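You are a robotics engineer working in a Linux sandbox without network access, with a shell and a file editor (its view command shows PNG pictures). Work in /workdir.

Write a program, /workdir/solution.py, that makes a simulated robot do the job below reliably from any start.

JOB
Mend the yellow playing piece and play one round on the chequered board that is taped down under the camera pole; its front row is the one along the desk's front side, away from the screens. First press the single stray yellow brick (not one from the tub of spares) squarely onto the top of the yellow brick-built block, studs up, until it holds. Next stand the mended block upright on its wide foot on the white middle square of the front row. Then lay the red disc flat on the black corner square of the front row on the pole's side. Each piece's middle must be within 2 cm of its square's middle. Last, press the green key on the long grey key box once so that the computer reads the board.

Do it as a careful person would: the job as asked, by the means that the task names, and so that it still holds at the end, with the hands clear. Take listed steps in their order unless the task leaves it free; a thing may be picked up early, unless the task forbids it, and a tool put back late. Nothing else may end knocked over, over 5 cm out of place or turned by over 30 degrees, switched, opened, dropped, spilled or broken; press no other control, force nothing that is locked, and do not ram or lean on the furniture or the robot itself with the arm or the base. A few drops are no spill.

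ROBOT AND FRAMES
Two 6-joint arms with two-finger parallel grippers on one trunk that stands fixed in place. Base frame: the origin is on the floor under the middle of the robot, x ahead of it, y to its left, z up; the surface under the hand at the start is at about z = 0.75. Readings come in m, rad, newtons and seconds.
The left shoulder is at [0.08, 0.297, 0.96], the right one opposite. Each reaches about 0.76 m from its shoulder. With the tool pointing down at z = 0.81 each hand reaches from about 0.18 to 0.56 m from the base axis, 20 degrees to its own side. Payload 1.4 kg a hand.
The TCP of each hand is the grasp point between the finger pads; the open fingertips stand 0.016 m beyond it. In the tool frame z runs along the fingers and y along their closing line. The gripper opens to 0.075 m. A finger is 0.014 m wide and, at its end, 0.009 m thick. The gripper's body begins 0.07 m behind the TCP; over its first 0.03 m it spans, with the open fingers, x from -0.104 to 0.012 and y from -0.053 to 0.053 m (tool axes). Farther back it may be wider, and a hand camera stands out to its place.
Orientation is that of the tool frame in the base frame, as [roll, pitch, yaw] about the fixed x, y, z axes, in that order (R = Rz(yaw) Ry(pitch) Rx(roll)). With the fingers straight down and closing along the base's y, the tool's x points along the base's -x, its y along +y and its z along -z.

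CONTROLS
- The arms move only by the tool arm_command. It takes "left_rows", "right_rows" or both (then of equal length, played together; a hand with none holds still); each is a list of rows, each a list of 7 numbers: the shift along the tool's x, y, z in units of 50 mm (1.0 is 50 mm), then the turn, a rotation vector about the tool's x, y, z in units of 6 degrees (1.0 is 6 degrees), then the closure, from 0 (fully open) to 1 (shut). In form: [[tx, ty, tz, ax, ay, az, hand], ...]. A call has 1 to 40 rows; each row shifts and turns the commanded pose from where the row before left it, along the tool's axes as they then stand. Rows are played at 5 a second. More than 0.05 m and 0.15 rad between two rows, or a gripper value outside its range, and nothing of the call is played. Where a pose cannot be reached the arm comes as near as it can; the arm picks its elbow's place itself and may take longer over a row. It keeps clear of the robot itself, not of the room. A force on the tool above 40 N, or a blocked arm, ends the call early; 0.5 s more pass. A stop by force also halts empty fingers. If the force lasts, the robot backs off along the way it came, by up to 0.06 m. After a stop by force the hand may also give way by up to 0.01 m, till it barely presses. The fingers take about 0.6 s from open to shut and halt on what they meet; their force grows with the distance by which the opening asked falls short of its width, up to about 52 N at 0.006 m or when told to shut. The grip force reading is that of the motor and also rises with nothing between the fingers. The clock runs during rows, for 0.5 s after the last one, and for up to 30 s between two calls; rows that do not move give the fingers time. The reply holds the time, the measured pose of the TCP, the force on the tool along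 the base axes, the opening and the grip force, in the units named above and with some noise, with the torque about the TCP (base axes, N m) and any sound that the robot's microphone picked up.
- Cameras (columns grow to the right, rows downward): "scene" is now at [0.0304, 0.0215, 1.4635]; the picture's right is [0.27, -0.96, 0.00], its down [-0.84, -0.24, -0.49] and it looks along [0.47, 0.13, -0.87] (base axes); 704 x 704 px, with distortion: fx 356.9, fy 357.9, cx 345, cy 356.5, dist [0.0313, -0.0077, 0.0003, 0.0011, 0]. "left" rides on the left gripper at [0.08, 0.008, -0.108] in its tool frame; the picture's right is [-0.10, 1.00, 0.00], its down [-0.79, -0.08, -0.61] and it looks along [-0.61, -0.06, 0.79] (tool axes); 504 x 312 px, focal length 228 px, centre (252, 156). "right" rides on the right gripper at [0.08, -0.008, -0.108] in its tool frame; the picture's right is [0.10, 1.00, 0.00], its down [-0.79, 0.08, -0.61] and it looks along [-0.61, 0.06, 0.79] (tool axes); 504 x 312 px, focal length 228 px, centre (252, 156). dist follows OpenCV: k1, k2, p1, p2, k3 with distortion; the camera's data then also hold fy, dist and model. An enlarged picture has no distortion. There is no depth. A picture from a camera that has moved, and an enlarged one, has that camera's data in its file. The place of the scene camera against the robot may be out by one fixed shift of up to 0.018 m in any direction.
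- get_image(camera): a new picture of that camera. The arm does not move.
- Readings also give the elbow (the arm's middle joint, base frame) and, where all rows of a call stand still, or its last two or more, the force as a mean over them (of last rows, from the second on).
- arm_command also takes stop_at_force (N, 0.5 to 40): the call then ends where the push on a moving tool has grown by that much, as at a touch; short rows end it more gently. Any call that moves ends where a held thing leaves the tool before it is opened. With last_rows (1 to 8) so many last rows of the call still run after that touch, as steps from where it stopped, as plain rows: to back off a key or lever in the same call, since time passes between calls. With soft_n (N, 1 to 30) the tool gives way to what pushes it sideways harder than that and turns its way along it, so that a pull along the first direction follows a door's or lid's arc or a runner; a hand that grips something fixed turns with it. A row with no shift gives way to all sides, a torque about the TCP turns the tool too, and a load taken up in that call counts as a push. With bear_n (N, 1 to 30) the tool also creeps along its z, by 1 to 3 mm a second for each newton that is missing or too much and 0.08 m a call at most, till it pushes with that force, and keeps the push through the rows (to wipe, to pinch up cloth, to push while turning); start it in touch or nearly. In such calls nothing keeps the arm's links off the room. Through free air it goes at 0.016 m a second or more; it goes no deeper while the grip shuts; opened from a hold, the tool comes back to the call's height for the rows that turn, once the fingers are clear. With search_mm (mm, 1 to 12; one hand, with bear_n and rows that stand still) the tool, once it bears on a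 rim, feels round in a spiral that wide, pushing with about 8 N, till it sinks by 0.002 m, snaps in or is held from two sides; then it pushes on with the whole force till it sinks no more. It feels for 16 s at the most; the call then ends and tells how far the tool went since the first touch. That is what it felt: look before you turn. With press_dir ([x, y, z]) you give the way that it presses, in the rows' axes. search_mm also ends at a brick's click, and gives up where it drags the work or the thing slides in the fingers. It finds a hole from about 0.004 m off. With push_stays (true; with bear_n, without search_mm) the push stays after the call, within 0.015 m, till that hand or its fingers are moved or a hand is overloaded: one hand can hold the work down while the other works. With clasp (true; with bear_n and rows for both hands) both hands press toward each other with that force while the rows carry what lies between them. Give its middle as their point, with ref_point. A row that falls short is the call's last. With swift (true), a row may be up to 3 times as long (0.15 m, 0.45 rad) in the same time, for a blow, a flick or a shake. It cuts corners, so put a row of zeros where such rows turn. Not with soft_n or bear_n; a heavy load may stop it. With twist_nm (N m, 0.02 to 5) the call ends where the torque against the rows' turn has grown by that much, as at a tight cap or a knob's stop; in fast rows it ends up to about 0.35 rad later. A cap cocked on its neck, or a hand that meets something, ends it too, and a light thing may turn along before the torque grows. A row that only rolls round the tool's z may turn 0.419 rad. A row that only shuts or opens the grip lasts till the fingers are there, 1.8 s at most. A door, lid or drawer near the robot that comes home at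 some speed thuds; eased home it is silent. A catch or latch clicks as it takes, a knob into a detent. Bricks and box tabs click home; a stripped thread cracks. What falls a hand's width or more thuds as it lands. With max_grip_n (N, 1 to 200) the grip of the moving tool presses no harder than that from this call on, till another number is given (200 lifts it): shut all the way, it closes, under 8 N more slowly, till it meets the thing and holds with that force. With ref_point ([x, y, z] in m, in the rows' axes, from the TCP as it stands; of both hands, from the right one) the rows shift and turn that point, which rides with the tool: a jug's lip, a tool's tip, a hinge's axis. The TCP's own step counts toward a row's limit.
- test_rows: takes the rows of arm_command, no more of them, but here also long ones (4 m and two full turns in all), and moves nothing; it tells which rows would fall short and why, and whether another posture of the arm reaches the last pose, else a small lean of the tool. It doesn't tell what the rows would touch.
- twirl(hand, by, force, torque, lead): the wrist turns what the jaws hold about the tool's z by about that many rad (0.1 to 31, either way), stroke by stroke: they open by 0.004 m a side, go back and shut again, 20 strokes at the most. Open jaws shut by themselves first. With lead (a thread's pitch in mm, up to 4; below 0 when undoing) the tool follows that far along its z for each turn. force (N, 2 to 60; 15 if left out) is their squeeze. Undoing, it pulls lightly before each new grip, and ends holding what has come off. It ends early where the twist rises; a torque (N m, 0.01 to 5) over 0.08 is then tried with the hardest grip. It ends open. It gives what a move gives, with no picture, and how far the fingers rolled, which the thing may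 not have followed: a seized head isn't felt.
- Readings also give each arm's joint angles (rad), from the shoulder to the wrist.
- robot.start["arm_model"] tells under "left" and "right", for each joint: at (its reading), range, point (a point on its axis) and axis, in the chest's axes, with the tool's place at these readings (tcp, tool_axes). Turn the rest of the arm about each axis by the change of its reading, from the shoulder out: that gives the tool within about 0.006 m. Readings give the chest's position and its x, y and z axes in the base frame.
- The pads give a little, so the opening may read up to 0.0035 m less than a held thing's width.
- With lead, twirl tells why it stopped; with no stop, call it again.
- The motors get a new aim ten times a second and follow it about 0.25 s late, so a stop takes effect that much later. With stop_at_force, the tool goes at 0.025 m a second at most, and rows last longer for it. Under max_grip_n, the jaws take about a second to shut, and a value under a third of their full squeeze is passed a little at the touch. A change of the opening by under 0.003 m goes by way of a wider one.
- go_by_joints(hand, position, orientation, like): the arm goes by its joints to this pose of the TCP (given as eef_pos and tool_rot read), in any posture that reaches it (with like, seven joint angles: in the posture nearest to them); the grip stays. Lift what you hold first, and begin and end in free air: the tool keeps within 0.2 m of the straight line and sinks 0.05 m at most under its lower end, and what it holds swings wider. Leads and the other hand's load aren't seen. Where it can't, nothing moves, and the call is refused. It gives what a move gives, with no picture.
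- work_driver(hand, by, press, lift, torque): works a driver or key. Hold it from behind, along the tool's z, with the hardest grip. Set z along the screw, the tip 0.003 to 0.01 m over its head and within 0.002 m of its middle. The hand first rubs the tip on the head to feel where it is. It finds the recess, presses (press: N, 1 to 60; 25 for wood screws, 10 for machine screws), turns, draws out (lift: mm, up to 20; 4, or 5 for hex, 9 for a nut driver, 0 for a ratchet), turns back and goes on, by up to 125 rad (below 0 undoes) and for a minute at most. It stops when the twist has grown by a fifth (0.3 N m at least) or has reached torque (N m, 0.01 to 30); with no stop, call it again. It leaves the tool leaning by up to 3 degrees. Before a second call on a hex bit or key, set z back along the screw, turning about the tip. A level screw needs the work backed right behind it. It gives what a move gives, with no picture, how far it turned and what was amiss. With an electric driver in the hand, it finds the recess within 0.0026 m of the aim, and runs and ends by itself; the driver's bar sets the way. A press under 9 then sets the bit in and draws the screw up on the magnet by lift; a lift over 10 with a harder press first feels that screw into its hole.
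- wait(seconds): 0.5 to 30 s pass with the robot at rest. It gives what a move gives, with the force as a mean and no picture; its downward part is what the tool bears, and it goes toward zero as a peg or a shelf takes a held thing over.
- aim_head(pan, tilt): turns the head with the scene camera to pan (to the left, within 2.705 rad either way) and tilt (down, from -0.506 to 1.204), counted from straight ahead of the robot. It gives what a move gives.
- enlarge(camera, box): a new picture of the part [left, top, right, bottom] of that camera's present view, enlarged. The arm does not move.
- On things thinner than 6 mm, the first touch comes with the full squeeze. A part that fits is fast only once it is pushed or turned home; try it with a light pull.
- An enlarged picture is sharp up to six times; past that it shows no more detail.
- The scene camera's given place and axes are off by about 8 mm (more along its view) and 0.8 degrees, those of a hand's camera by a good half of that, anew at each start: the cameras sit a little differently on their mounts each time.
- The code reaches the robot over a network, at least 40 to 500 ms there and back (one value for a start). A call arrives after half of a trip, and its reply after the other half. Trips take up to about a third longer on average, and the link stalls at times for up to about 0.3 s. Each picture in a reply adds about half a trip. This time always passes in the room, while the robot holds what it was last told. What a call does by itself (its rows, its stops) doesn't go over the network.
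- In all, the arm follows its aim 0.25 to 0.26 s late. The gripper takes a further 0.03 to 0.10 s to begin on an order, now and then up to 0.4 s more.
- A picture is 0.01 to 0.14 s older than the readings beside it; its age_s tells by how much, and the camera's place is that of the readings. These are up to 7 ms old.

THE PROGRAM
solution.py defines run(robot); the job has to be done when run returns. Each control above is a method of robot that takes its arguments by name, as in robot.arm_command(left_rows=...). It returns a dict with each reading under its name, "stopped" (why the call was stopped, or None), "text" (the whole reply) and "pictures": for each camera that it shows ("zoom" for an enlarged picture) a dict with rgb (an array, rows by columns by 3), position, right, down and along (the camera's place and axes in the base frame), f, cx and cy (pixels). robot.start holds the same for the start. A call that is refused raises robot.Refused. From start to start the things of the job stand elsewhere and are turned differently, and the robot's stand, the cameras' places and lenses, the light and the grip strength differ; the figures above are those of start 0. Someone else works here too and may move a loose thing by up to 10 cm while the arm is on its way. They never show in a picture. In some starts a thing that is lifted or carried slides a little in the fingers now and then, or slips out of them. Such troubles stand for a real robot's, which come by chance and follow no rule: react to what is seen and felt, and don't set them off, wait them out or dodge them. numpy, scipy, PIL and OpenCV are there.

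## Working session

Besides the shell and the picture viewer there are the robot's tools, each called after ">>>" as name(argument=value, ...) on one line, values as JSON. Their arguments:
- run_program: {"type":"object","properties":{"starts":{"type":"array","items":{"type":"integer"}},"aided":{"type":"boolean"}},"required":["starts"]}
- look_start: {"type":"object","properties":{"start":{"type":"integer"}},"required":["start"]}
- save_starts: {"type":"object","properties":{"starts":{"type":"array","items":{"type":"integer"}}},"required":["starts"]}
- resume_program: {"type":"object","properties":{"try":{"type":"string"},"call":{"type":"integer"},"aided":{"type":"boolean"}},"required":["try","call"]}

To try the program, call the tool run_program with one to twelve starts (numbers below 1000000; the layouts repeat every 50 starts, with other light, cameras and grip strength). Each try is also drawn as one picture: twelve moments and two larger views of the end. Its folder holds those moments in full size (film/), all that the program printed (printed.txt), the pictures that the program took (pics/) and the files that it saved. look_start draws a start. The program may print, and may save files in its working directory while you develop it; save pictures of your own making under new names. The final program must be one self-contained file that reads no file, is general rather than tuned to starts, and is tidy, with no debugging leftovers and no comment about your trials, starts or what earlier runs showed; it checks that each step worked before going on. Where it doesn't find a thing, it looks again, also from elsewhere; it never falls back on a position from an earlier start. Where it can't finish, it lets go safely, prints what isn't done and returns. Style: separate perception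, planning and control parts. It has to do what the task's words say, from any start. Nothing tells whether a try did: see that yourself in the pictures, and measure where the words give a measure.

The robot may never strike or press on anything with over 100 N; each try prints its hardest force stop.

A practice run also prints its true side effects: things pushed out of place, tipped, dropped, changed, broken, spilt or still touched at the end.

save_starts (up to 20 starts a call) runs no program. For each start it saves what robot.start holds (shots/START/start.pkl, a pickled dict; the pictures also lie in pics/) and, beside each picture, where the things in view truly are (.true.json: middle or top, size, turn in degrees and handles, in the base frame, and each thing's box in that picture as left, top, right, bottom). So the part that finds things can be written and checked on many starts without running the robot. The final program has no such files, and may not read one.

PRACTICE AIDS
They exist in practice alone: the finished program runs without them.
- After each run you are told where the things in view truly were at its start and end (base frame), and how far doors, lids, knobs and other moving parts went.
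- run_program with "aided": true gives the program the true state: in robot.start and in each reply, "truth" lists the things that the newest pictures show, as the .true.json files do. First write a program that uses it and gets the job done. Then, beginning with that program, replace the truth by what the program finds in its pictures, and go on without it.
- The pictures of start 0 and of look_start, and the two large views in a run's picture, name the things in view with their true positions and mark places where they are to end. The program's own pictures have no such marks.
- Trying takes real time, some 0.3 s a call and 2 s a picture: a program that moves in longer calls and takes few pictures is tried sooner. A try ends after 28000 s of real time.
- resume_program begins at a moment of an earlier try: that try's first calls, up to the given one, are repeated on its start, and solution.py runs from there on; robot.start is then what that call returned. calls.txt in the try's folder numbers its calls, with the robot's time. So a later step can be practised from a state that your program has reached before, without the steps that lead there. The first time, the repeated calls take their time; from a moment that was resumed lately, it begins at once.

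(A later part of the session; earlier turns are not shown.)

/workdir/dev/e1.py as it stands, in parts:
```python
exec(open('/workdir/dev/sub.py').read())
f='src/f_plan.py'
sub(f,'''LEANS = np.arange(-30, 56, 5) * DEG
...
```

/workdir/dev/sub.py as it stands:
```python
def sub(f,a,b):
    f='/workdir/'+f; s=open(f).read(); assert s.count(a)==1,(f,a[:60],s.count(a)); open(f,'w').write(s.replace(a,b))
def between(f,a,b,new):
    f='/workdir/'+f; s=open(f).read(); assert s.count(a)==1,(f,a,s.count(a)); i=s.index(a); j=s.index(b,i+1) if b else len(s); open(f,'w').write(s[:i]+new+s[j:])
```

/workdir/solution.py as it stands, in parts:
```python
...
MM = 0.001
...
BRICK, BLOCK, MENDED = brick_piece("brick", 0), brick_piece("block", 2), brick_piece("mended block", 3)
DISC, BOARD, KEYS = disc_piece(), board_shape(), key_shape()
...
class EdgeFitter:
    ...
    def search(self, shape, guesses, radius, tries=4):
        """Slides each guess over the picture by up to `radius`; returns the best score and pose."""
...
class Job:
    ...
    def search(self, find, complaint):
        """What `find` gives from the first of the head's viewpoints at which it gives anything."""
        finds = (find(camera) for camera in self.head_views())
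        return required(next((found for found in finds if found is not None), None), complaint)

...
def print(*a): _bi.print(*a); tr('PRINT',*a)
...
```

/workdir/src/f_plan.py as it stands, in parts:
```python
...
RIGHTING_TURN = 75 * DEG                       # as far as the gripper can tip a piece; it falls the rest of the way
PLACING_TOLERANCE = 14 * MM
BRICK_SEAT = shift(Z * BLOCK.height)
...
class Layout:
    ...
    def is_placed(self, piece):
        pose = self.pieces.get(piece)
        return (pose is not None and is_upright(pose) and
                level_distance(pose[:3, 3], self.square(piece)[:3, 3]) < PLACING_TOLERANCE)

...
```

```bash
cd /workdir; cat src/h_job.py
```

```text
LOOK_HEIGHT, CARRY_HEIGHT = 60 * MM, 35 * MM
FIRM_GRIP, GENTLE_GRIP = 200, 20                               # N
BRICK_FORCES = (14, 16, 17, 17)                                # N; bricks come apart under much more
KEY_FORCE = 5                                                  # N


class Carrier:
    """Picks up one piece with one arm, carries it and sets it down."""

    def __init__(self, arm, piece, grasp):
        self.arm, self.piece, self.grasp = arm, piece, grasp
        self.looks = piece                     # the shape that the camera looks for until the piece is held
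        self.refuge = None                     # while the piece is held: where to set it down after a setback

    @property
    def pose(self):
        """The pose of the piece in the fingers."""
        return self.arm.pose @ self.grasp.hold

    @property
    def holding(self):
        return self.refuge is not None and self.arm.opening > self.grasp.width - 5 * MM

    def tool_for(self, pose):
        return pose @ inverse(self.grasp.hold)

    def tool_over(self, pose):
        """The tool's pose from which the hand camera has the piece in good view."""
        return raised(self.tool_for(pose), LOOK_HEIGHT - TIP_HEIGHTS[self.piece] * is_upright(pose))

    def sight(self, pose, obstacles):
        """Brings the open fingers over the piece and returns its pose as the hand camera sees it."""
        arm, piece, tool = self.arm, self.piece, self.tool_over(pose)
        opening = self.grasp.width + 2 * FINGER_PLAY
        if not shows_tilt(piece, pose, (tool @ arm.camera.mount)[:3, 3]):
            beside = np.array([tool @ shift(Y * 90 * MM * side) for side in (-1, 1)])
            tool = beside[comfort(arm.chain, beside, opening, obstacles).argmax()]
        arm.travel(tool, obstacles, opening=opening)
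        return required(sight_piece(arm.camera, self.looks, pose), f"the {piece.name} is not where it was")

    def track(self, pose):
        return required(track_piece(self.arm.camera, self.looks, [pose]), f"the {self.piece.name} is not where it was")

    def straddle(self, pose):
        """Lowers the open fingers on either side of the piece, watching it. Returns its pose."""
        arm, piece = self.arm, self.piece
        up = piece.settled(pose, np.zeros(3))[2, :3]
        depth = ((piece.corners - apply(inverse(self.grasp.hold), Z * FINGERTIP)) @ up).max()
        arm.move(self.tool_over(pose))
        for _ in range(3):
            arm.run_in(self.tool_for(pose @ shift(up * (depth + 7 * MM))), 1.5 * MM)
            pose = self.track(pose)
            offset = (inverse(pose) @ self.pose)[:3, 3]
            miss = np.linalg.norm(np.cross(offset, up))
            if miss < 2.5 * MM:
                break
        if miss > FINGER_PLAY - 2 * MM:
            raise Setback(f"the fingers do not come over the {piece.name}")
        arm.sink(offset @ up)
        pose = self.track(pose)
        arm.sink(max((inverse(pose) @ self.pose)[:3, 3] @ up, 0))
        return pose

    def grip(self, pose, force):
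        """Shuts the fingers on the piece that was sighted and returns its pose."""
        pose = self.straddle(pose)
        self.arm.set_opening(0, max_grip_n=force)
        if abs(self.arm.opening - self.grasp.width) > 5 * MM:
            raise Setback(f"the fingers missed the {self.piece.name}")
        return pose

    def pick_up(self, pose, refuge=None):
        pose = self.grip(pose, FIRM_GRIP if self.piece is BRICK else GENTLE_GRIP)
        self.refuge = pose if refuge is None else refuge
        self.arm.rise(CARRY_HEIGHT)
        self.check_hold()

    def check_hold(self):
        """Measures anew how the piece sits in the fingers, where it may have slid."""
        if not self.holding:
            raise Setback(f"the {self.piece.name} slipped out of the fingers")
        hold = gauge_hold(self.arm.camera, self.arm.pose, self.piece, self.grasp)
        self.grasp = self.grasp._replace(hold=required(hold, f"the {self.piece.name} is askew in the fingers"))

    def carry_over(self, goal, obstacles, height=CARRY_HEIGHT):
        self.arm.travel(shift(Z * height) @ self.tool_for(goal), obstacles, apply(self.grasp.hold, self.piece.corners))
        self.check_hold()

    def set_down(self, goal, doubt=0.0):
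        """Sets the piece down at a goal whose height may be off by `doubt`."""
        self.arm.run_in(self.tool_for(shift(Z * (6 * MM + doubt)) @ goal))
        self.arm.touch_down(26 * MM + 2 * doubt)
        self.release()

    def release(self):
        self.refuge = None
        self.arm.let_go()
        self.arm.rise(LOOK_HEIGHT)

    def give_up(self, obstacles):
        """Sets a piece that is still held down on its refuge. The brick may have the block hanging from it."""
        self.arm.rise(20 * MM)
        if self.holding:
            self.arm.travel(raised(self.tool_for(self.refuge), 55 * MM), obstacles,
                            apply(self.grasp.hold, self.piece.corners))
            self.set_down(self.refuge, BLOCK.height + 5 * MM)
        else:
            self.release()


class Mender:
    """Sets the held brick on the block's studs and presses it home."""

    HOVER, TOLERANCE = 4.5 * MM, 0.8 * MM
    SIGHT_BIAS = 1.6 * MM                      # by which a block that the brick half hides is seen too high

    def __init__(self, carrier, block, seat):
        self.carrier, self.arm, self.block, self.seat = carrier, carrier.arm, block, seat
        self.correction = np.zeros(6)

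    @property
    def gap(self):
        """The height of the brick over its seat."""
        return (inverse(self.block @ self.seat) @ self.carrier.pose)[2, 3]

    def aim(self, height):
        """Where the brick should be at a height over its seat."""
        return self.block @ self.seat @ displaced(shift(Z * height), self.correction)

    def over_seat(self, height):
        return self.carrier.tool_for(self.aim(height))

    def track_block(self, *other_guesses):
        """Finds the block anew."""
        seen = track_piece(self.arm.camera, BLOCK, [self.block, *other_guesses], BRICK.placed(self.carrier.pose))
        sight = apply(required(seen, "the block is not where it was"), Z * BLOCK.height) - self.arm.camera.pose[:3, 3]
        self.block = shift(sight * self.SIGHT_BIAS / max(-sight[2], 0.4 * np.linalg.norm(sight))) @ seen

    def approach(self, obstacles):
        """Carries the brick to just beyond the block, where it hides less of it, and then over it."""
        beyond = -unit(self.over_seat(0)[:3, 0] * [1, 1, 0]) * 10 * MM
        self.carrier.carry_over(shift(beyond) @ self.block @ self.seat, obstacles, 25 * MM)
        seen = sight_piece(self.arm.camera, BLOCK, self.block, BRICK.placed(self.carrier.pose))
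        self.block = required(seen, "the block is not where it was")
        self.arm.run_in(self.over_seat(12 * MM))
        self.carrier.check_hold()
        self.track_block()

    def seat_brick(self):
        """Lowers the brick onto the block, again and again, until it lands squarely on the studs."""
        for slack in np.linspace(1, 1.7, 12):
            self.arm.run_in(self.over_seat(self.HOVER), 0.7 * MM, 3)
            self.track_block()
            if level_distance(self.aim(self.gap)[:3, 3], self.carrier.pose[:3, 3]) > slack * 1.2 * MM:
                continue
            self.arm.sink(self.gap + 2 * MM, step=2 * MM)
            seen = gauge_seat(self.arm.camera, self.carrier.pose, self.block, self.seat)
            self.block, offset = required(seen, "the block is not in sight")
            limits = np.array([3 * MM, 3 * MM, 0, 0, 0, 2 * DEG])
            self.correction -= 0.4 * np.clip(offset, -limits, limits)
            if np.hypot(*offset[:2]) < slack * self.TOLERANCE and abs(offset[5]) < slack * 1.5 * DEG:
                return
            self.arm.rise(8 * MM, step=5 * MM)
            self.carrier.check_hold()
            self.track_block()
        raise Setback("the brick does not sit on the studs")

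    def holds(self):
        """Lifts the brick a little and looks whether the block comes along. If so, sets the two down as they stood."""
        self.carrier.check_hold()
        standing = self.carrier.pose
        self.arm.rise(13 * MM, step=5 * MM)
        self.carrier.check_hold()
        self.track_block(self.carrier.pose @ inverse(self.seat))
        if self.gap > 3.5 * MM:
            return False
        self.carrier.set_down(standing)
        return True

    def press_home(self):
        """Seats the brick and presses it, harder each time, until it holds."""
        for force in BRICK_FORCES:
            self.seat_brick()
            self.arm.press(force)
            if self.holds():
                return
        raise Setback("the brick does not hold")


VIEWPOINTS = [(0.0, 1.0, 0.38), (0.5, 0.95, 0.38), (-0.5, 0.95, 0.38), (0.0, 1.2, 0.25)]   # pan, tilt, hands' y
STRIP_VIEWPOINTS = [("left", 0.2), ("left", 0.04), ("right", -0.2), ("right", -0.04)]      # arm, hand's y
HEAD_ERROR = 45 * MM                           # a piece that is farther from where the head saw it has been moved
MOST_STEPS = 24


class Job:
    """Looks at the desk, does the first step that is still open, and looks again."""

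    def __init__(self, robot):
        self.link = Link(robot)
        self.head = HeadCamera(self.link)
        self.arms = {side: Arm(self.link, side) for side in ("left", "right")}
        self.layout = Layout({side: arm.chain for side, arm in self.arms.items()})
        self.carrier = None
        self.brick_holds = self.key_pressed = False
        self.stack_is_askew = False            # a hand has not found the brick on the block as neatly as the head had
        self.laid = set()                      # the pieces that were set down on the board, not dropped there

    def park(self, aside=VIEWPOINTS[0][2], leaving=None):
        """Takes the hands up and out of the head camera's way."""
        for arm in self.arms.values():
            y = np.sign(arm.chain.turret[1]) * aside
            goal = tool_pose([0.26, y, 0.97], np.arctan2(y - arm.chain.turret[1], 0.2))
            if arm.side != leaving and np.linalg.norm(difference(goal, arm.command)) > 0.01:
                arm.travel(goal, self.layout.obstacles())

    def head_views(self, viewpoints=VIEWPOINTS):
        for pan, tilt, aside in viewpoints:
            self.park(aside)
            self.head.aim(pan, tilt)
            yield self.head

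    def strip_views(self):
        """Has the hand cameras look along the robot's foot."""
        for side, y in STRIP_VIEWPOINTS:
            self.park(leaving=side)
            self.arms[side].travel(tool_pose([0.26, y, 0.88], -np.sign(y) * np.pi / 2), self.layout.obstacles(),
                                   opening=FULL_OPENING)
            yield self.arms[side].camera

    def search(self, find, complaint):
        """What `find` gives from the first of the head's viewpoints at which it gives anything."""
        finds = (find(camera) for camera in self.head_views())
        return required(next((found for found in finds if found is not None), None), complaint)

    def survey(self):
        """Finds the board, its front row, the pole and the green key."""
        layout = self.layout
        board = self.head.calibrate(self.search(find_taped_board, "the taped board was not found"))
        layout.keys = self.search(find_green_key, "the green key was not found")
        layout.board = facing_front(board, layout.keys)
        layout.pole = self.search(lambda camera: find_pole(camera.look(), layout.board), "the pole was not found")

    def inspect(self):
        """Finds the loose pieces as they lie now, from as many viewpoints as it takes."""
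        priors, fits = {(BRICK, BLOCK, DISC): 0}, []
        if self.layout.tried[BRICK] and not self.stack_is_askew:
            priors[MENDED, DISC] = 50 if self.brick_holds else -10
        self.stack_is_askew = False
        for find, cameras, wanted in ((find_pieces, self.head_views(VIEWPOINTS[:1]), in_plain_sight),
                                      (find_pieces, self.strip_views(), in_blind_strip),
                                      (find_pieces, self.head_views(VIEWPOINTS[1:]), in_plain_sight),
                                      (find_heap, self.head_views(), in_plain_sight)):
            for camera in cameras:
                fits += find(camera, self.layout.board, wanted)
                pieces = explain_fits(fits, priors)
                if pieces is not None:
                    self.layout.pieces = pieces
                    self.brick_holds &= MENDED in pieces
                    return
        raise Setback("not all of the pieces were found")

    def align(self, expected, sighted):
        """Shifts all that the head has seen and will see toward where a hand found a piece. Returns the shift."""
        miss = difference(sighted, expected)[:3] * (X + Y)
        step = shift(0.6 * miss * (np.linalg.norm(miss) < HEAD_ERROR))
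        self.head.offset = step @ self.head.offset
        self.layout.displace(step)
        return step

    def work_on(self, piece):
        """Takes a piece to its goal or, where that needs preparing, moves a piece aside."""
        layout = self.layout
        transfer, final = layout.next_transfer(piece)
        required(transfer, f"the {piece.name} cannot be taken to its place")
        layout.tried[transfer.piece].append(transfer)
        self.laid.discard(transfer.piece)
        self.park(leaving=transfer.side)
        self.carrier = Carrier(self.arms[transfer.side], transfer.piece, transfer.grasp)
        if transfer.piece not in layout.pieces:
            return self.prove_stack(transfer)
        self.carrier.looks = layout.looks_of(transfer.piece)
        pose = self.carrier.sight(layout.pieces[transfer.piece], layout.obstacles())
        goal = self.align(layout.pieces[transfer.piece], pose) @ transfer.goal
        carry = self.move_aside if not final else self.mend if piece is BRICK else self.place
        carry(pose, goal)

    def move_aside(self, pose, goal):
        """Takes a piece to a free spot. There the desk will seem to the hand about as slanted as it does here."""
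        carrier = self.carrier
        goal = turned_about(goal, carrier.piece.slant(pose), goal[:3, 3])
        carrier.pick_up(pose, goal)
        carrier.carry_over(goal, self.layout.obstacles(carrier.piece))
        carrier.set_down(goal, 20 * MM)

    def mend(self, pose, goal):
        block = self.layout.pieces[BLOCK]
        self.carrier.pick_up(pose)
        mender = Mender(self.carrier, block, inverse(block) @ goal)
        mender.approach(self.layout.obstacles(BRICK))
        mender.press_home()
        self.brick_holds = True

    def prove_stack(self, transfer):
        """Takes hold of the brick where it is on the block, and presses it home unless it holds already."""
        grasp = transfer.grasp._replace(hold=transfer.grasp.hold @ inverse(BRICK_SEAT))
        stack = Carrier(self.carrier.arm, MENDED, grasp)
        try:
            block = stack.grip(stack.sight(self.layout.pieces[MENDED], self.layout.obstacles()), FIRM_GRIP)
        except Setback:
            self.stack_is_askew = True
            raise
        self.carrier.refuge = transfer.goal
        mender = Mender(self.carrier, block, BRICK_SEAT)
        if not mender.holds():
            mender.press_home()
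        self.brick_holds = True

    def place(self, pose, goal):
        """Takes a piece to the board and sets it down on it as the hand camera sees it."""
        carrier, piece, board = self.carrier, self.carrier.piece, self.layout.board
        on_board = inverse(board) @ goal
        others = [solid for other, place in self.layout.pieces.items() if other is not piece
                  for solid in other.placed(place)]
        carrier.pick_up(pose)
        carrier.carry_over(goal, self.layout.obstacles(piece))
        for spreads in ((15, 20, 25, 30, 30), (6, 15)):
            view = carrier.arm.camera.look(hidden=piece.placed(carrier.pose) + others)
            board = required(fit_board(view, board, np.array(spreads) * MM), "the hand camera does not see the board")
            carrier.arm.move(carrier.tool_for(shift(Z * 25 * MM) @ board @ on_board))
        carrier.check_hold()
        carrier.set_down(board @ on_board)
        self.laid.add(piece)

    def press_key(self):
        layout = self.layout
        layout.keys = keys = self.search(find_green_key, "the green key was not found")
        merit, side, tool = plan_key_press(layout.chains, apply(keys, Z * KEY_HEIGHT), layout.obstacles(KEYS))
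        if merit < 0:
            raise Setback("the green key is out of reach")
        arm, on_keys = self.arms[side], inverse(keys) @ tool
        arm.travel(shift(Z * LOOK_HEIGHT) @ tool, layout.obstacles(), opening=0, max_grip_n=GENTLE_GRIP)
        for height in np.array([30, 10, 10, 10, 10]) * MM:
            keys = required(sight_keys(arm.camera, keys), "the green key is not where it was")
            offset = (inverse(keys) @ arm.pose - on_keys)[:3, 3]
            if np.hypot(*offset[:2]) < 3.5 * MM and offset[2] < 18 * MM:
                break
            arm.run_in(keys @ shift(Z * height) @ on_keys)
        else:
            raise Setback("the fingertips do not come over the green key")
        self.key_pressed = arm.tap(offset[2])
        if not self.key_pressed:
            raise Setback("the green key did not click")
        arm.press(KEY_FORCE)
        arm.rise(LOOK_HEIGHT + 20 * MM)

    def open_steps(self):
        """The steps that are not done, each with the call that does it."""
        placed = set(filter(self.layout.is_placed, self.laid))
        steps = [("press the brick onto the block", lambda: self.work_on(BRICK), self.brick_holds),
                 ("stand the block on its square", lambda: self.work_on(MENDED), MENDED in placed),
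                 ("lay the disc on its square", lambda: self.work_on(DISC), DISC in placed),
                 ("press the green key", self.press_key, self.key_pressed)]
        return [(name, call) for name, call, done in steps if not done]

    def recover(self):
        """Sets down anything held and lifts the hands off the desk."""
        if self.carrier is not None and self.carrier.refuge is not None:
            self.carrier.give_up(self.layout.obstacles(self.carrier.piece))
        for arm in self.arms.values():
            arm.let_go()
            if arm.pose[2, 3] < DESK_LEVEL + 0.08:
                arm.rise(LOOK_HEIGHT)

    def advance(self):
        """Does the first step that is still open. Returns whether there is more to do."""
        self.recover()
        if self.layout.pole is None:
            self.survey()
        self.inspect()
        steps = self.open_steps()
        if not steps or self.key_pressed:
            return False
        steps[0][1]()
        return True

    def withdraw(self):
        self.recover()
        self.park()


def persist(action, rounds):
    """Repeats an action, through setbacks, until it has no more to do or the rounds are used up."""
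    for _ in range(rounds):
        try:
            if not action():
                return
        except Setback as setback:
            print(f"Setback: {setback}")


def run(robot):
    job = Job(robot)
    persist(job.advance, MOST_STEPS)
    persist(job.withdraw, 3)
    left = [name for name, _ in job.open_steps()]
    print("Not done: " + "; ".join(left) if left else "All steps are done.")
```

```bash
cd /workdir; cp -r src old/src_045; python3 - <<'E'
exec(open('dev/sub.py').read())
sub('src/f_plan.py','PLACING_TOLERANCE = 14 * MM','PLACING_TOLERANCES = {MENDED: 12 * MM, DISC: 14 * MM}')
sub('src/f_plan.py','< PLACING_TOLERANCE)','< PLACING_TOLERANCES[piece])')
E
cat src/*.py > solution.py; grep -n "PLACING" solution.py; awk 'length>120{print FILENAME": "FNR}' solution.py; python3 -m pyflakes solution.py 2>&1 | head; python3 - <<'E'
import ast,re,collections,builtins
s=open('/workdir/solution.py').read()
t=ast.parse(s)
names=collections.Counter(re.findall(r'[A-Za-z_]\w*',s))
defs=set()
for n in ast.walk(t):
    if isinstance(n,(ast.FunctionDef,ast.ClassDef)): defs.add(n.name)
    elif isinstance(n,ast.Name) and isinstance(n.ctx,ast.Store): defs.add(n.id)
    elif isinstance(n,ast.arg): defs.add(n.arg)
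    elif isinstance(n,(ast.Import,ast.ImportFrom)):
        for a in n.names: defs.add((a.asname or a.name).split('.')[0])
    elif isinstance(n,ast.ExceptHandler) and n.name: defs.add(n.name)
print('once only:',[d for d in defs if names[d]==1])
print('undefined:',{n.id for n in ast.walk(t) if isinstance(n,ast.Name) and n.id not in defs and not hasattr(builtins,n.id)})
print([l for l in s.splitlines() if re.search(r'\bopen\(|pickle|truth|\.save|imwrite|print\(',l)])
E
wc solution.py
```

```text
981:PLACING_TOLERANCES = {MENDED: 12 * MM, DISC: 14 * MM}
1151:                level_distance(pose[:3, 3], self.square(piece)[:3, 3]) < PLACING_TOLERANCES[piece])
python3.13: No module named pyflakes
once only: []
undefined: set()
['            print(f"Setback: {setback}")', '    print("Not done: " + "; ".join(left) if left else "All steps are done.")']
 1893 11227 92987 solution.py
```

```bash
cd /workdir; cat src/a_geom.py src/b_shapes.py src/e_chain.py
```

```text
"""Mend the yellow block, set it and the red disc on the taped board, press the green key.

The file has four parts: geometry, perception, planning and control. Poses are 4 x 4
matrices in the base frame, lengths are in metres and angles in radians.
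"""
import copy
import functools
import itertools
from collections import defaultdict, namedtuple

import cv2
import numpy as np
from scipy.ndimage import gaussian_filter1d
from scipy.optimize import minimize
from scipy.spatial.transform import Rotation

# ======================================================================================
# Geometry
# ======================================================================================

MM = 0.001
DEG = np.pi / 180
X, Y, Z = np.eye(3)
CORNERS = np.array(list(itertools.product((-1, 1), repeat=3)))


def rotation(vector):
    """The matrix of a rotation vector."""
    return cv2.Rodrigues(np.asarray(vector, float))[0]


def rotvec(matrix):
    """The rotation vector of a matrix."""
    return Rotation.from_matrix(matrix).as_rotvec()


def frame(axes=np.eye(3), origin=(0, 0, 0)):
    pose = np.eye(4)
    pose[:3, :3], pose[:3, 3] = axes, origin
    return pose


def turn(vector):
    return frame(rotation(vector))


def shift(vector):
    return frame(origin=vector)


def inverse(pose):
    return np.linalg.inv(pose)


def apply(pose, points):
    """Points of a pose's frame in its parent frame; with a stack of poses, once for each."""
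    origin = pose[:3, 3] if pose.ndim == 2 else pose[..., None, :3, 3]
    return np.asarray(points) @ np.swapaxes(pose[..., :3, :3], -1, -2) + origin


def turned_about(pose, vector, point):
    """The pose after a rotation about a point, both given in the pose's parent frame."""
    return shift(point) @ turn(vector) @ shift(-np.asarray(point)) @ pose


def difference(goal, pose):
    """Shift and rotation vector, along the base axes, that take a pose to a goal."""
    return np.r_[goal[:3, 3] - pose[:3, 3], rotvec(goal[:3, :3] @ pose[:3, :3].T)]


def displaced(pose, step):
    """The pose after a step as `difference` gives it."""
    return frame(rotation(step[3:]) @ pose[:3, :3], pose[:3, 3] + step[:3])


def dot(a, b):
    return (a * b).sum(-1)


def unit(vector):
    return vector / (np.linalg.norm(vector, axis=-1, keepdims=True) + 1e-12)


def heading(vector):
    return np.arctan2(vector[1], vector[0])


def level_distance(a, b):
    return float(np.hypot(a[0] - b[0], a[1] - b[1]))


def circle(count):
    angles = np.linspace(0, 2 * np.pi, count, endpoint=False)
    return np.c_[np.cos(angles), np.sin(angles), np.zeros(count)]


def steps_within(limit, step):
    """Evenly spaced values from -limit to limit, zero among them."""
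    count = int(round(limit / step))
    return np.linspace(-limit, limit, 2 * count + 1) if count else [0]


# ======================================================================================
# Perception: what the things look like
# ======================================================================================

DESK_LEVEL = 0.75
BOARD_LEVEL = DESK_LEVEL + 3 * MM
KEY_BOX_LEVEL = DESK_LEVEL + 30 * MM

STUD_PITCH, BRICK_WALL = 8 * MM, 1.2 * MM
BRICK_SIZE = np.array([31.8, 15.8, 9.6]) * MM
DISC_RADIUS, DISC_HEIGHT = 24.5 * MM, 6 * MM
SQUARE = np.array([59, 58]) * MM               # in depth, along a row
PAPER = 1.5 * SQUARE + 11 * MM                 # half the board with its white margin
KEY_PITCH, KEY_RECESS, KEY_CAP, KEY_HEIGHT = 34 * MM, 25.5 * MM, 20.6 * MM, 5 * MM


def line_edge(a, b, spacing, facing):
    """An edge is a stack of points, their tangents and the way they face (zero for any way)."""
    points = np.linspace(a, b, int(np.linalg.norm(b - a) / spacing) + 2)[1:-1]
    return np.stack(np.broadcast_arrays(points, unit(b - a), facing))


def ring_edge(middle, radius, count, facing):
    ring = circle(count)
    return np.stack(np.broadcast_arrays(middle + radius * ring, np.cross(ring, Z), facing))


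def box_edges(middle, size, spacing=0.9 * MM, facing=0 * Z):
    corners = np.unique(middle + CORNERS * size / 2, axis=0)
    return [line_edge(a, b, spacing, facing) for a, b in itertools.combinations(corners, 2)
            if np.count_nonzero(a != b) == 1]


class Shape:
    """A rigid thing as its edges and the boxes (middle, size) that can hide them."""

    def __init__(self, edges, boxes=(), middle=(0, 0, 0)):
        self.points, self.tangents, self.facing = np.concatenate(edges, 1)
        self.boxes, self.middle = boxes, np.array(middle, float)

    def visible_edges(self, pose, eye):
        """Points and tangents, in the shape's frame, of the edges that an eye can see."""
        sight = unit(apply(inverse(pose), eye) - self.points) + 1e-9
        seen = (dot(self.facing, sight) > 0.12) | ~self.facing.any(1)
        for middle, size in self.boxes:
            near = (middle - size / 2 + 1e-5 - self.points) / sight
            far = (middle + size / 2 - 1e-5 - self.points) / sight
            enters, leaves = np.minimum(near, far).max(1), np.maximum(near, far).min(1)
            seen &= ~((enters < leaves) & (leaves > 0))
        return self.points[seen], self.tangents[seen]


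class Piece(Shape):
    """A loose thing. Its origin lies in the middle of its underside.

    `solids` are the corners of its convex parts and `attitudes` the turns in which it can lie,
    upright first. `widths` pairs each axis along which it can be pinched with its width there.
    """

    def __init__(self, name, colour, height, edges, boxes, solids, widths, downs, symmetry):
        super().__init__(edges, boxes, Z * height / 2)
        self.name, self.colour, self.height = name, colour, height
        self.solids, self.corners = solids, np.concatenate(solids)
        self.span = np.linalg.norm(np.ptp(self.corners, axis=0))
        self.widths, self.symmetry = widths, symmetry
        self.attitudes = [np.eye(4)] + [turn(unit(np.cross(Z, down) + 1e-9 * X) * np.arccos(-unit(down)[2]))
                                        for down in downs]

    def placed(self, pose):
        return [apply(pose, solid) for solid in self.solids]

    def bottom(self, pose):
        return apply(pose, self.corners)[:, 2].min()

    def top(self, pose):
        return apply(pose, self.corners)[:, 2].max()

    def beside(self, other, pose):
        """The piece with the outline that it has when another lies close by, at a pose in the piece's frame."""
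        merged = copy.copy(self)
        merged.solids = self.solids + other.placed(pose)
        return merged

    def resting(self, attitude, spot):
        """The pose in which the piece lies on a spot, turned as the attitude is."""
        middle = apply(attitude, self.middle)
        return shift(spot - [middle[0], middle[1], self.bottom(attitude)]) @ attitude

    def settled(self, pose, spot):
        """The resting pose on a spot that is nearest to a measured pose."""
        mirrored = [attitude[2, :3] * [side, side, 1] for attitude in self.attitudes for side in (1, -1)]
        up = pose[:3, :3] @ max(mirrored, key=lambda axis: axis @ pose[2, :3])
        return self.resting(turn(np.cross(up, Z)) @ frame(pose[:3, :3]), spot)

    def slant(self, pose):
        """The turn by which a measured pose is off the nearest resting one."""
        return difference(pose, self.settled(pose, np.zeros(3)))[3:]

    def resting_poses(self, spot):
        """Every way in which the piece can lie on a spot."""
        poses = []
        for attitude in self.attitudes:
            period = self.symmetry if abs(attitude[2, 2]) > 0.99 else 2 * np.pi
            poses += [self.resting(turn(Z * yaw) @ attitude, spot) for yaw in np.arange(0, period, 10 * DEG)]
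        return poses


def is_upright(pose):
    return pose[2, 2] > np.cos(20 * DEG)


def brick_piece(name, storeys):
    """The single brick (no storeys), or a foot of two bricks with so many storeys on it."""
    height = (storeys + 1) * BRICK_SIZE[2]
    columns = STUD_PITCH * np.array([-1.5, -0.5, 0.5, 1.5])
    studs = [(x, y, height) for x in columns for y in columns[1:3]]
    seats = [(0, 0, level * BRICK_SIZE[2]) for level in range(bool(storeys), storeys + 1)]
    if storeys:
        seats += [(0, -STUD_PITCH, 0), (0, STUD_PITCH, 0)]
        studs += [(x, y, BRICK_SIZE[2]) for x in columns for y in columns[::3]]
    boxes = [(seat + Z * BRICK_SIZE[2] / 2, BRICK_SIZE) for seat in seats]
    solids = [middle + CORNERS * size / 2 for middle, size in boxes]
    edges = [edge for box in boxes for edge in box_edges(*box)]
    for stud in np.array(studs):
        solids.append(np.r_[circle(8), circle(8) + Z * 0.75] * 2.4 * MM + stud)
        edges += [ring_edge(stud + Z * 1.8 * MM, 2.35 * MM, 16, Z), ring_edge(stud + Z * 1.8 * MM, 0.85 * MM, 8, Z),
                  ring_edge(stud, 2.4 * MM, 16, circle(16))]
    for seat in np.array([seat for seat in seats if seat[2] == 0]):
        edges += box_edges(seat, (BRICK_SIZE - 2 * BRICK_WALL) * (X + Y), facing=-Z)
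        edges += [ring_edge(seat + X * x * STUD_PITCH, r * MM, 20, -Z) for x in (-1, 0, 1) for r in (2.4, 3.2)]
    flank = Y * storeys * BRICK_SIZE[2] + Z * STUD_PITCH if storeys else Y
    return Piece(name, "yellow", height, edges, boxes, solids, widths=[(X, BRICK_SIZE[0]), (Y, BRICK_SIZE[1])],
                 downs=[flank, X, Z], symmetry=np.pi)


def disc_piece():
    rim = circle(32) * DISC_RADIUS
    edges = [ring_edge(Z * (DISC_HEIGHT - 0.3 * MM), DISC_RADIUS - 0.2 * MM, 120, Z),
             *(ring_edge(Z * z, DISC_RADIUS - 0.2 * MM, 90, circle(90)) for z in (0.3 * MM, DISC_HEIGHT - 0.3 * MM))]
    return Piece("disc", "red", DISC_HEIGHT, edges, [], [np.r_[rim, rim + Z * DISC_HEIGHT]],
                 widths=[(axis, 2 * DISC_RADIUS) for axis in circle(24)[:12]], downs=[], symmetry=1 * DEG)


def board_shape():
    """The board; its origin lies in the middle square and x runs from the front row to the back."""
    edges = box_edges(np.zeros(3), np.r_[2 * PAPER, 0], 3 * MM)
    for row, column in ((0, 0), (-1, -1), (-1, 1), (1, -1), (1, 1)):
        edges += box_edges(np.r_[SQUARE * [row, column], 0], np.r_[SQUARE, 0], 2 * MM)
    return Shape(edges)


def key_shape():
    """Three keys in a row along x; the origin lies on the box's top, under the first."""
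    edges, boxes = [], []
    for place in np.arange(3)[:, None] * X * KEY_PITCH:
        edges += box_edges(place, (X + Y) * KEY_RECESS)
        edges += box_edges(place + Z * (KEY_HEIGHT - 0.7 * MM), (X + Y) * KEY_CAP)
        boxes.append((place + Z * 2 * MM, (X + Y) * KEY_CAP + Z * 4 * MM))
    return Shape(edges, boxes)


BRICK, BLOCK, MENDED = brick_piece("brick", 0), brick_piece("block", 2), brick_piece("mended block", 3)
DISC, BOARD, KEYS = disc_piece(), board_shape(), key_shape()

FINGER_EDGES = np.array([                      # tool x, distance behind the pad, tool z
    [[6.1, 0.2, -2.4], [6.2, 3.3, -52.4]],
    [[5.2, 0.0, 14.5], [-3.8, 0.0, 14.6]],
    [[-8.5, -0.3, 11.1], [-37.7, 1.2, -21.6]],
    [[7.7, 2.2, 9.6], [7.9, 5.6, -10.3]],
    [[8.1, 6.3, -15.3], [8.1, 16.7, -40.0]]]) * MM
FINGER_EDGE_POINTS = (20, 4, 14, 10, 14)


def gripper_solids(tool, opening):
    """The corners of the two fingers and of the body behind them, for masking what they hide."""
    finger = np.r_[FINGER_EDGES.reshape(-1, 3), [[-45 * MM, 18 * MM, -52 * MM]]] + Y * opening / 2
    body = (CORNERS * [55, 53, 20] + [-47, 0, -75]) * MM
    return [apply(tool, solid) for solid in (finger, finger * [1, -1, 1], body)]


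# ======================================================================================
# Planning
# ======================================================================================

MOVING_JOINTS = [0, 1, 3, 4, 5, 6]
JOINT_STIFFNESS = np.array([80, 80, 80, 10, 10, 10])      # N m / rad
FINGERS_DOWN = turn(Y * np.pi)


def tool_pose(position, yaw, lean=0.0):
    """Fingers down with the hand camera behind; a lean points the fingers forward."""
    return shift(position) @ turn(Z * yaw) @ turn(-Y * lean) @ FINGERS_DOWN


class Chain:
    """The kinematics of one arm: a turret, three parallel joints and two at the wrist."""

    def __init__(self, start, side):
        model = start["arm_model"][side]
        chest = frame(np.array(start["chest axes"]).T, start["chest position"])
        self.rest = np.array(model["at"])[MOVING_JOINTS]
        self.low, self.high = np.array(model["range"])[MOVING_JOINTS].T
        self.points = apply(chest, np.array(model["point"])[MOVING_JOINTS])
        self.axes = unit(np.array(model["axis"])[MOVING_JOINTS] @ chest[:3, :3].T)
        self.tool = chest @ frame(np.array(model["tool_axes"]).T, model["tcp"])
        self.tool[:3, :3] = Rotation.from_matrix(self.tool[:3, :3]).as_matrix()
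        self.turret, shoulder, elbow, forearm_end, hand_joint, roll_joint = self.points
        wrist = hand_joint + self.axes[4] * dot(roll_joint - hand_joint, self.axes[4])
        self.wrist_in_tool = apply(inverse(self.tool), wrist)
        outward, mirror = np.cross(self.axes[1], Z), -np.sign(self.axes[0, 2])
        self.senses = np.array([mirror, 1, 1, 1, mirror, mirror])
        flat = lambda vector: dot(vector, outward) + 1j * dot(vector, Z)
        self.shoulder = flat(shoulder - self.turret)
        self.wrist_link = flat(wrist - forearm_end) / flat(mirror * self.axes[4])
        self.hinge_length = np.linalg.norm(hand_joint - wrist)
        self.upper_arm, self.forearm = abs(flat(elbow - shoulder)), abs(flat(forearm_end - elbow))
        self.zero = self.rest - self.senses * self._link_angles(self.tool)

    def forward(self, angles):
        """The tool's pose and the Jacobian."""
        axes, origin = np.eye(3), np.zeros(3)
        places, directions = np.zeros((2, 6, 3))
        for i, (point, axis) in enumerate(zip(self.points, self.axes)):
            places[i], directions[i] = axes @ point + origin, axes @ axis
            axes = axes @ rotation(axis * (angles[i] - self.rest[i]))
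            origin = places[i] - axes @ point
        pose = frame(axes, origin) @ self.tool
        return pose, np.r_[np.cross(directions, pose[:3, 3] - places).T, directions.T]

    def _wrist(self, poses):
        """The wrist's place from the turret, the axis of the parallel joints and that of the wrist's hinge."""
        wrist = poses[..., :3, :3] @ self.wrist_in_tool + poses[..., :3, 3] - self.turret
        across = unit(np.cross(Z, wrist))
        return wrist, across, unit(np.cross(poses[..., :3, 2], across))

    def housings(self, poses):
        """The middles of the two motor housings at the wrist, for each tool pose."""
        wrist, across, hinge = self._wrist(poses)
        offsets = hinge * self.hinge_length, np.cross(hinge, across) * abs(self.wrist_link)
        return np.stack([self.turret + wrist + offset for offset in offsets], -2)

    def _link_angles(self, poses):
        wrist, across, hinge = self._wrist(poses)
        outward, back, camera_side = np.cross(across, Z), -poses[..., :3, 2], poses[..., :3, 0]
        flat = lambda vector: dot(vector, outward) + 1j * dot(vector, Z)
        reach = flat(wrist) - self.wrist_link * flat(hinge) - self.shoulder
        cosine = (abs(reach) ** 2 - self.upper_arm ** 2 - self.forearm ** 2) / (2 * self.upper_arm * self.forearm)
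        bend = np.arccos(np.clip(cosine, -1, 1))
        upper = np.angle(reach) + np.angle(self.upper_arm + self.forearm * np.exp(1j * bend))
        return np.stack([-np.arctan2(outward[..., 1], outward[..., 0]), -upper, bend,
                         upper - bend - np.angle(flat(hinge)), -np.arcsin(np.clip(dot(back, across), -1, 1)),
                         np.arctan2(dot(camera_side, np.cross(hinge, back)), -dot(camera_side, hinge))], -1)

    def solve(self, poses):
        """Joint angles for any number of tool poses; out of reach, the elbow is straight."""
        return self.senses * self._link_angles(poses) + self.zero

    def within_limits(self, pose):
        """The pose itself or, where it would take a joint to its end, one close by."""
        return self.forward(np.clip(self.solve(pose), self.low + 0.06, self.high - 0.06))[0]

    def slack(self, poses):
        """How far, in radians, the most cramped joint stays from its limit or from a straight elbow."""
        angles = self.solve(poses)
        room = np.minimum(angles - self.low, self.high - angles)
        room[..., 2] = np.minimum(room[..., 2], (angles[..., 2] - self.zero[2] - 0.2) / 2)
        return room.min(-1)
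```

```bash
cd /workdir; cat src/g_arm.py
```

```text
# ======================================================================================
# Control
# ======================================================================================

FULL_OPENING = 75 * MM
ROW_SHIFT, ROW_TURN = 50 * MM, 6 * DEG
DEAD_BANDS = np.array([0.012, 0.02, 0.02, 0.016, 0.014, 0.016])      # rad that a command turns before its joint does
TOUCH_FORCE = 1.1                              # N; just more than the joints' friction varies


class Setback(Exception):
    """A step went wrong; after a fresh look it can be tried again."""


def required(value, complaint):
    if value is None:
        raise Setback(complaint)
    return value


class Link:
    """The robot together with its latest readings."""

    def __init__(self, robot):
        self.robot = robot
        self.readings = robot.start

    def act(self, control, **arguments):
        try:
            self.readings = getattr(self.robot, control)(**arguments)
        except self.robot.Refused as refusal:
            raise Setback(f"{control} was refused: {refusal}") from refusal
        return self.readings

    def heard(self, sound):
        return sound in self.readings.get("heard", "")

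    def picture(self, camera, box=None):
        if box is None:
            return self.robot.get_image(camera=camera)["pictures"][camera]
        return self.robot.enlarge(camera=camera, box=[float(edge) for edge in box])["pictures"]["zoom"]


class Camera:
    """A camera whose `pose` and `hidden` solids the subclass supplies."""

    def __init__(self, link, name):
        self.link, self.name = link, name
        self.lens = link.robot.start["pictures"][name]

    def look(self, point=None, span=None, hidden=()):
        """The whole view or, if asked, an enlarged one of so much around a point."""
        box = None
        if point is not None:
            whole = View(self.lens, self.pose)
            half = np.clip(span * whole.scale_at(point) / whole.size[1], 1 / 6, 1) * whole.size / 2
            middle = np.clip(whole.project(point) + 0.5, half, whole.size - half)
            box = np.clip([middle - half, middle + half], 0, whole.size).ravel()
        return View(self.link.picture(self.name, box), self.pose, [*self.hidden, *hidden])


class HeadCamera(Camera):
    """The scene camera on the robot's head."""

    hidden, tilt_error = (), 0.0

    def __init__(self, link):
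        super().__init__(link, "scene")
        self.offset, self.correction = np.eye(4), np.eye(4)        # of the head's place, of the camera's mount

    @property
    def pose(self):
        return self.offset @ View.stated_pose(self.lens) @ self.correction

    def aim(self, pan, tilt):
        self.link.act("aim_head", pan=pan, tilt=tilt)
        self.lens = self.link.picture(self.name)

    def calibrate(self, board):
        """Corrects the camera's pose so that a board it has seen lies level and at its known height."""
        seen_from = self.pose
        fix = turned_about(np.eye(4), np.cross(board[:3, 2], Z), seen_from[:3, 3])
        fix = shift(seen_from[:3, 2] * (BOARD_LEVEL - (fix @ board)[2, 3]) / seen_from[2, 2]) @ fix
        self.correction = self.correction @ inverse(seen_from) @ fix @ seen_from
        return fix @ board


class HandCamera(Camera):
    """The camera on a gripper, its mount calibrated against the fingers."""

    tilt_error = 4 * DEG

    def __init__(self, arm):
        super().__init__(arm.link, arm.side)
        self.arm = arm
        self.mount = calibrate_mount(self.lens, arm.pose, arm.opening)

    @property
    def pose(self):
        return self.arm.pose @ self.mount

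    @property
    def hidden(self):
        return gripper_solids(self.arm.pose, self.arm.opening)


class Arm:
    """One arm with its gripper and hand camera."""

    def __init__(self, link, side):
        self.link, self.side = link, side
        self.chain = Chain(link.robot.start, side)
        self.command, self.closure = self.pose, 0.0
        self.camera = HandCamera(self)
        self.run_lag, self.free_force = None, 0.0

    def _reading(self, name):
        return np.array(self.link.readings[f"{self.side}_{name}"], float)

    @property
    def pose(self):
        return frame(Rotation.from_euler("xyz", self._reading("tool_rot")).as_matrix(), self._reading("eef_pos"))

    @property
    def opening(self):
        return float(self._reading("opening"))

    @property
    def jacobian(self):
        return self.chain.forward(self._reading("joint angles")[MOVING_JOINTS])[1]

    @property
    def lag(self):
        """The step from the tool to its command."""
        return difference(self.command, self.pose)

    @property
    def force(self):
        """The upward force on the tool, with the joints' friction in it."""
        averaged = f"{self.side}_mean force" in self.link.readings
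        return self._reading("mean force" if averaged else "wrist_force")[2]

    @property
    def push(self):
        """The force with which the tool has come to press down since the last run-in."""
        return self.force - self.free_force

    def follow(self, poses, opening=None, **options):
        """Plays one row to each pose."""
        if opening is not None:
            self.closure = float(np.clip(1 - opening / FULL_OPENING, 0, 1))
        for first in range(0, len(poses), 40):
            way = [self.command, *poses[first:first + 40]]
            steps = [inverse(a) @ b for a, b in zip(way, way[1:])]
            rows = [np.r_[step[:3, 3] / ROW_SHIFT, rotvec(step[:3, :3]) / ROW_TURN, self.closure].tolist()
                    for step in steps]
            reply = self.link.act("arm_command", **{f"{self.side}_rows": rows}, **options)
            self.command = way[-1]
            if reply["stopped"] or "out of reach" in reply["text"]:
                self.command, self.run_lag = self.pose, None
                raise Setback(reply["stopped"] or f"the {self.side} arm cannot go there")

    def move(self, *goals, step=25 * MM, **options):
        """Goes in straight lines from goal to goal and comes to rest."""
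        poses = [self.command]
        for goal in goals:
            poses += straight_way(poses[-1], goal, step)
        self.follow(poses[1:] + poses[-1:] * 2, **options)

    def travel(self, goal, obstacles, load=np.zeros((0, 3)), **options):
        """Goes to a goal, keeping the gripper and the corners of its load clear of the obstacles."""
        points, self.run_lag = np.r_[gripper_points(self.opening), load], None
        self.move(*plan_route(self.chain, self.command, goal, points, obstacles), step=35 * MM, **options)

    def rise(self, height, step=10 * MM):
        """Goes up from where the tool is, past the joints' friction and clear of their limits."""
        way = straight_way(self.command, raised(self.pose, height + 5 * MM), step)
        self.follow([self.chain.within_limits(pose) for pose in way + way[-1:] * 2])

    def sink(self, depth, step=5 * MM):
        self.move(shift(-Z * depth) @ self.command, step=step)

    def set_opening(self, opening, **options):
        self.follow([self.command] * 2, opening=opening, **options)

    def let_go(self):
        """Opens the fingers a little if they are shut on something."""
        if self.closure == 1 and self.opening > 2 * MM:
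            self.set_opening(self.opening + FINGER_PLAY + 2 * MM)

    def run_in(self, goal, tolerance=2 * MM, tries=2):
        """Comes to rest on a goal, every joint arriving from the same side as in a move straight down.
        The joints' friction then leaves a steady lag, which the command makes up for."""
        gain = 0.55
        if self.run_lag is None:
            self.move(displaced(shift(Z * 4 * MM) @ goal, self.lag), step=15 * MM)
            self.run_lag, gain = self.lag, 1.0
        rates = np.linalg.solve(self.jacobian, np.r_[-Z, 0, 0, 0])
        sides = np.where(abs(rates) > 0.3, np.sign(rates), 1)
        retreat = -self.jacobian @ (rates * 6 * MM + sides * DEAD_BANDS)
        retreat[2] = max(retreat[2], 10 * MM)
        for _ in range(tries):
            aim = displaced(goal, self.run_lag)
            self.move(*(displaced(aim, retreat * share) for share in (1, 1, 0.6, 0.3, 0.1, 0)))
            self.run_lag, gain = self.run_lag + gain * (self.lag - self.run_lag), 0.55
            miss = difference(goal, self.pose)
            if np.hypot(*miss[:2]) < tolerance and abs(miss[2]) < 2 * MM and np.linalg.norm(miss[3:]) < 1 * DEG:
                break
        self.free_force = self.force

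    def touch_down(self, limit):
        """After a run-in, sinks by small steps until the tool bears lightly on something, and eases off again.
        The load is judged both from the force reading and from the stretch of the joints' springs."""
        free_lag, stiffness = self.lag[2], 1 / (self.jacobian[2] ** 2 / JOINT_STIFFNESS).sum()
        for _ in np.arange(0, limit, MM):
            self.sink(MM)
            stretch = free_lag - self.lag[2]
            if (self.push + stiffness * stretch) / 2 > TOUCH_FORCE:
                return self.sink(-stretch)
        raise Setback("the hand met nothing on its way down")

    def press(self, force):
        """Pushes straight down until a force is reached or a snap is heard, and eases off again.
        The joints' springs are stretched no other way."""
        touching = self.command
        for gain in (1, 0.7, 0.7, 0.7, 0.7):
            if self.push > force - 1.5:
                break
            torques = self.jacobian.T @ np.r_[-Z * (force - self.push) * gain, 0, 0, 0]
            self.move(displaced(self.command, self.jacobian @ (torques / JOINT_STIFFNESS)), step=10 * MM)
            if self.link.heard("snap"):
                break
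        self.move(touching, step=10 * MM)

    def tap(self, gap):
        """After a run-in, sinks by the gap and then by small steps until a key clicks. Returns whether one did."""
        for depth in [gap] + [2 * MM] * 8:
            self.sink(depth, step=3 * MM)
            if self.link.heard("click"):
                return True
        return False
```

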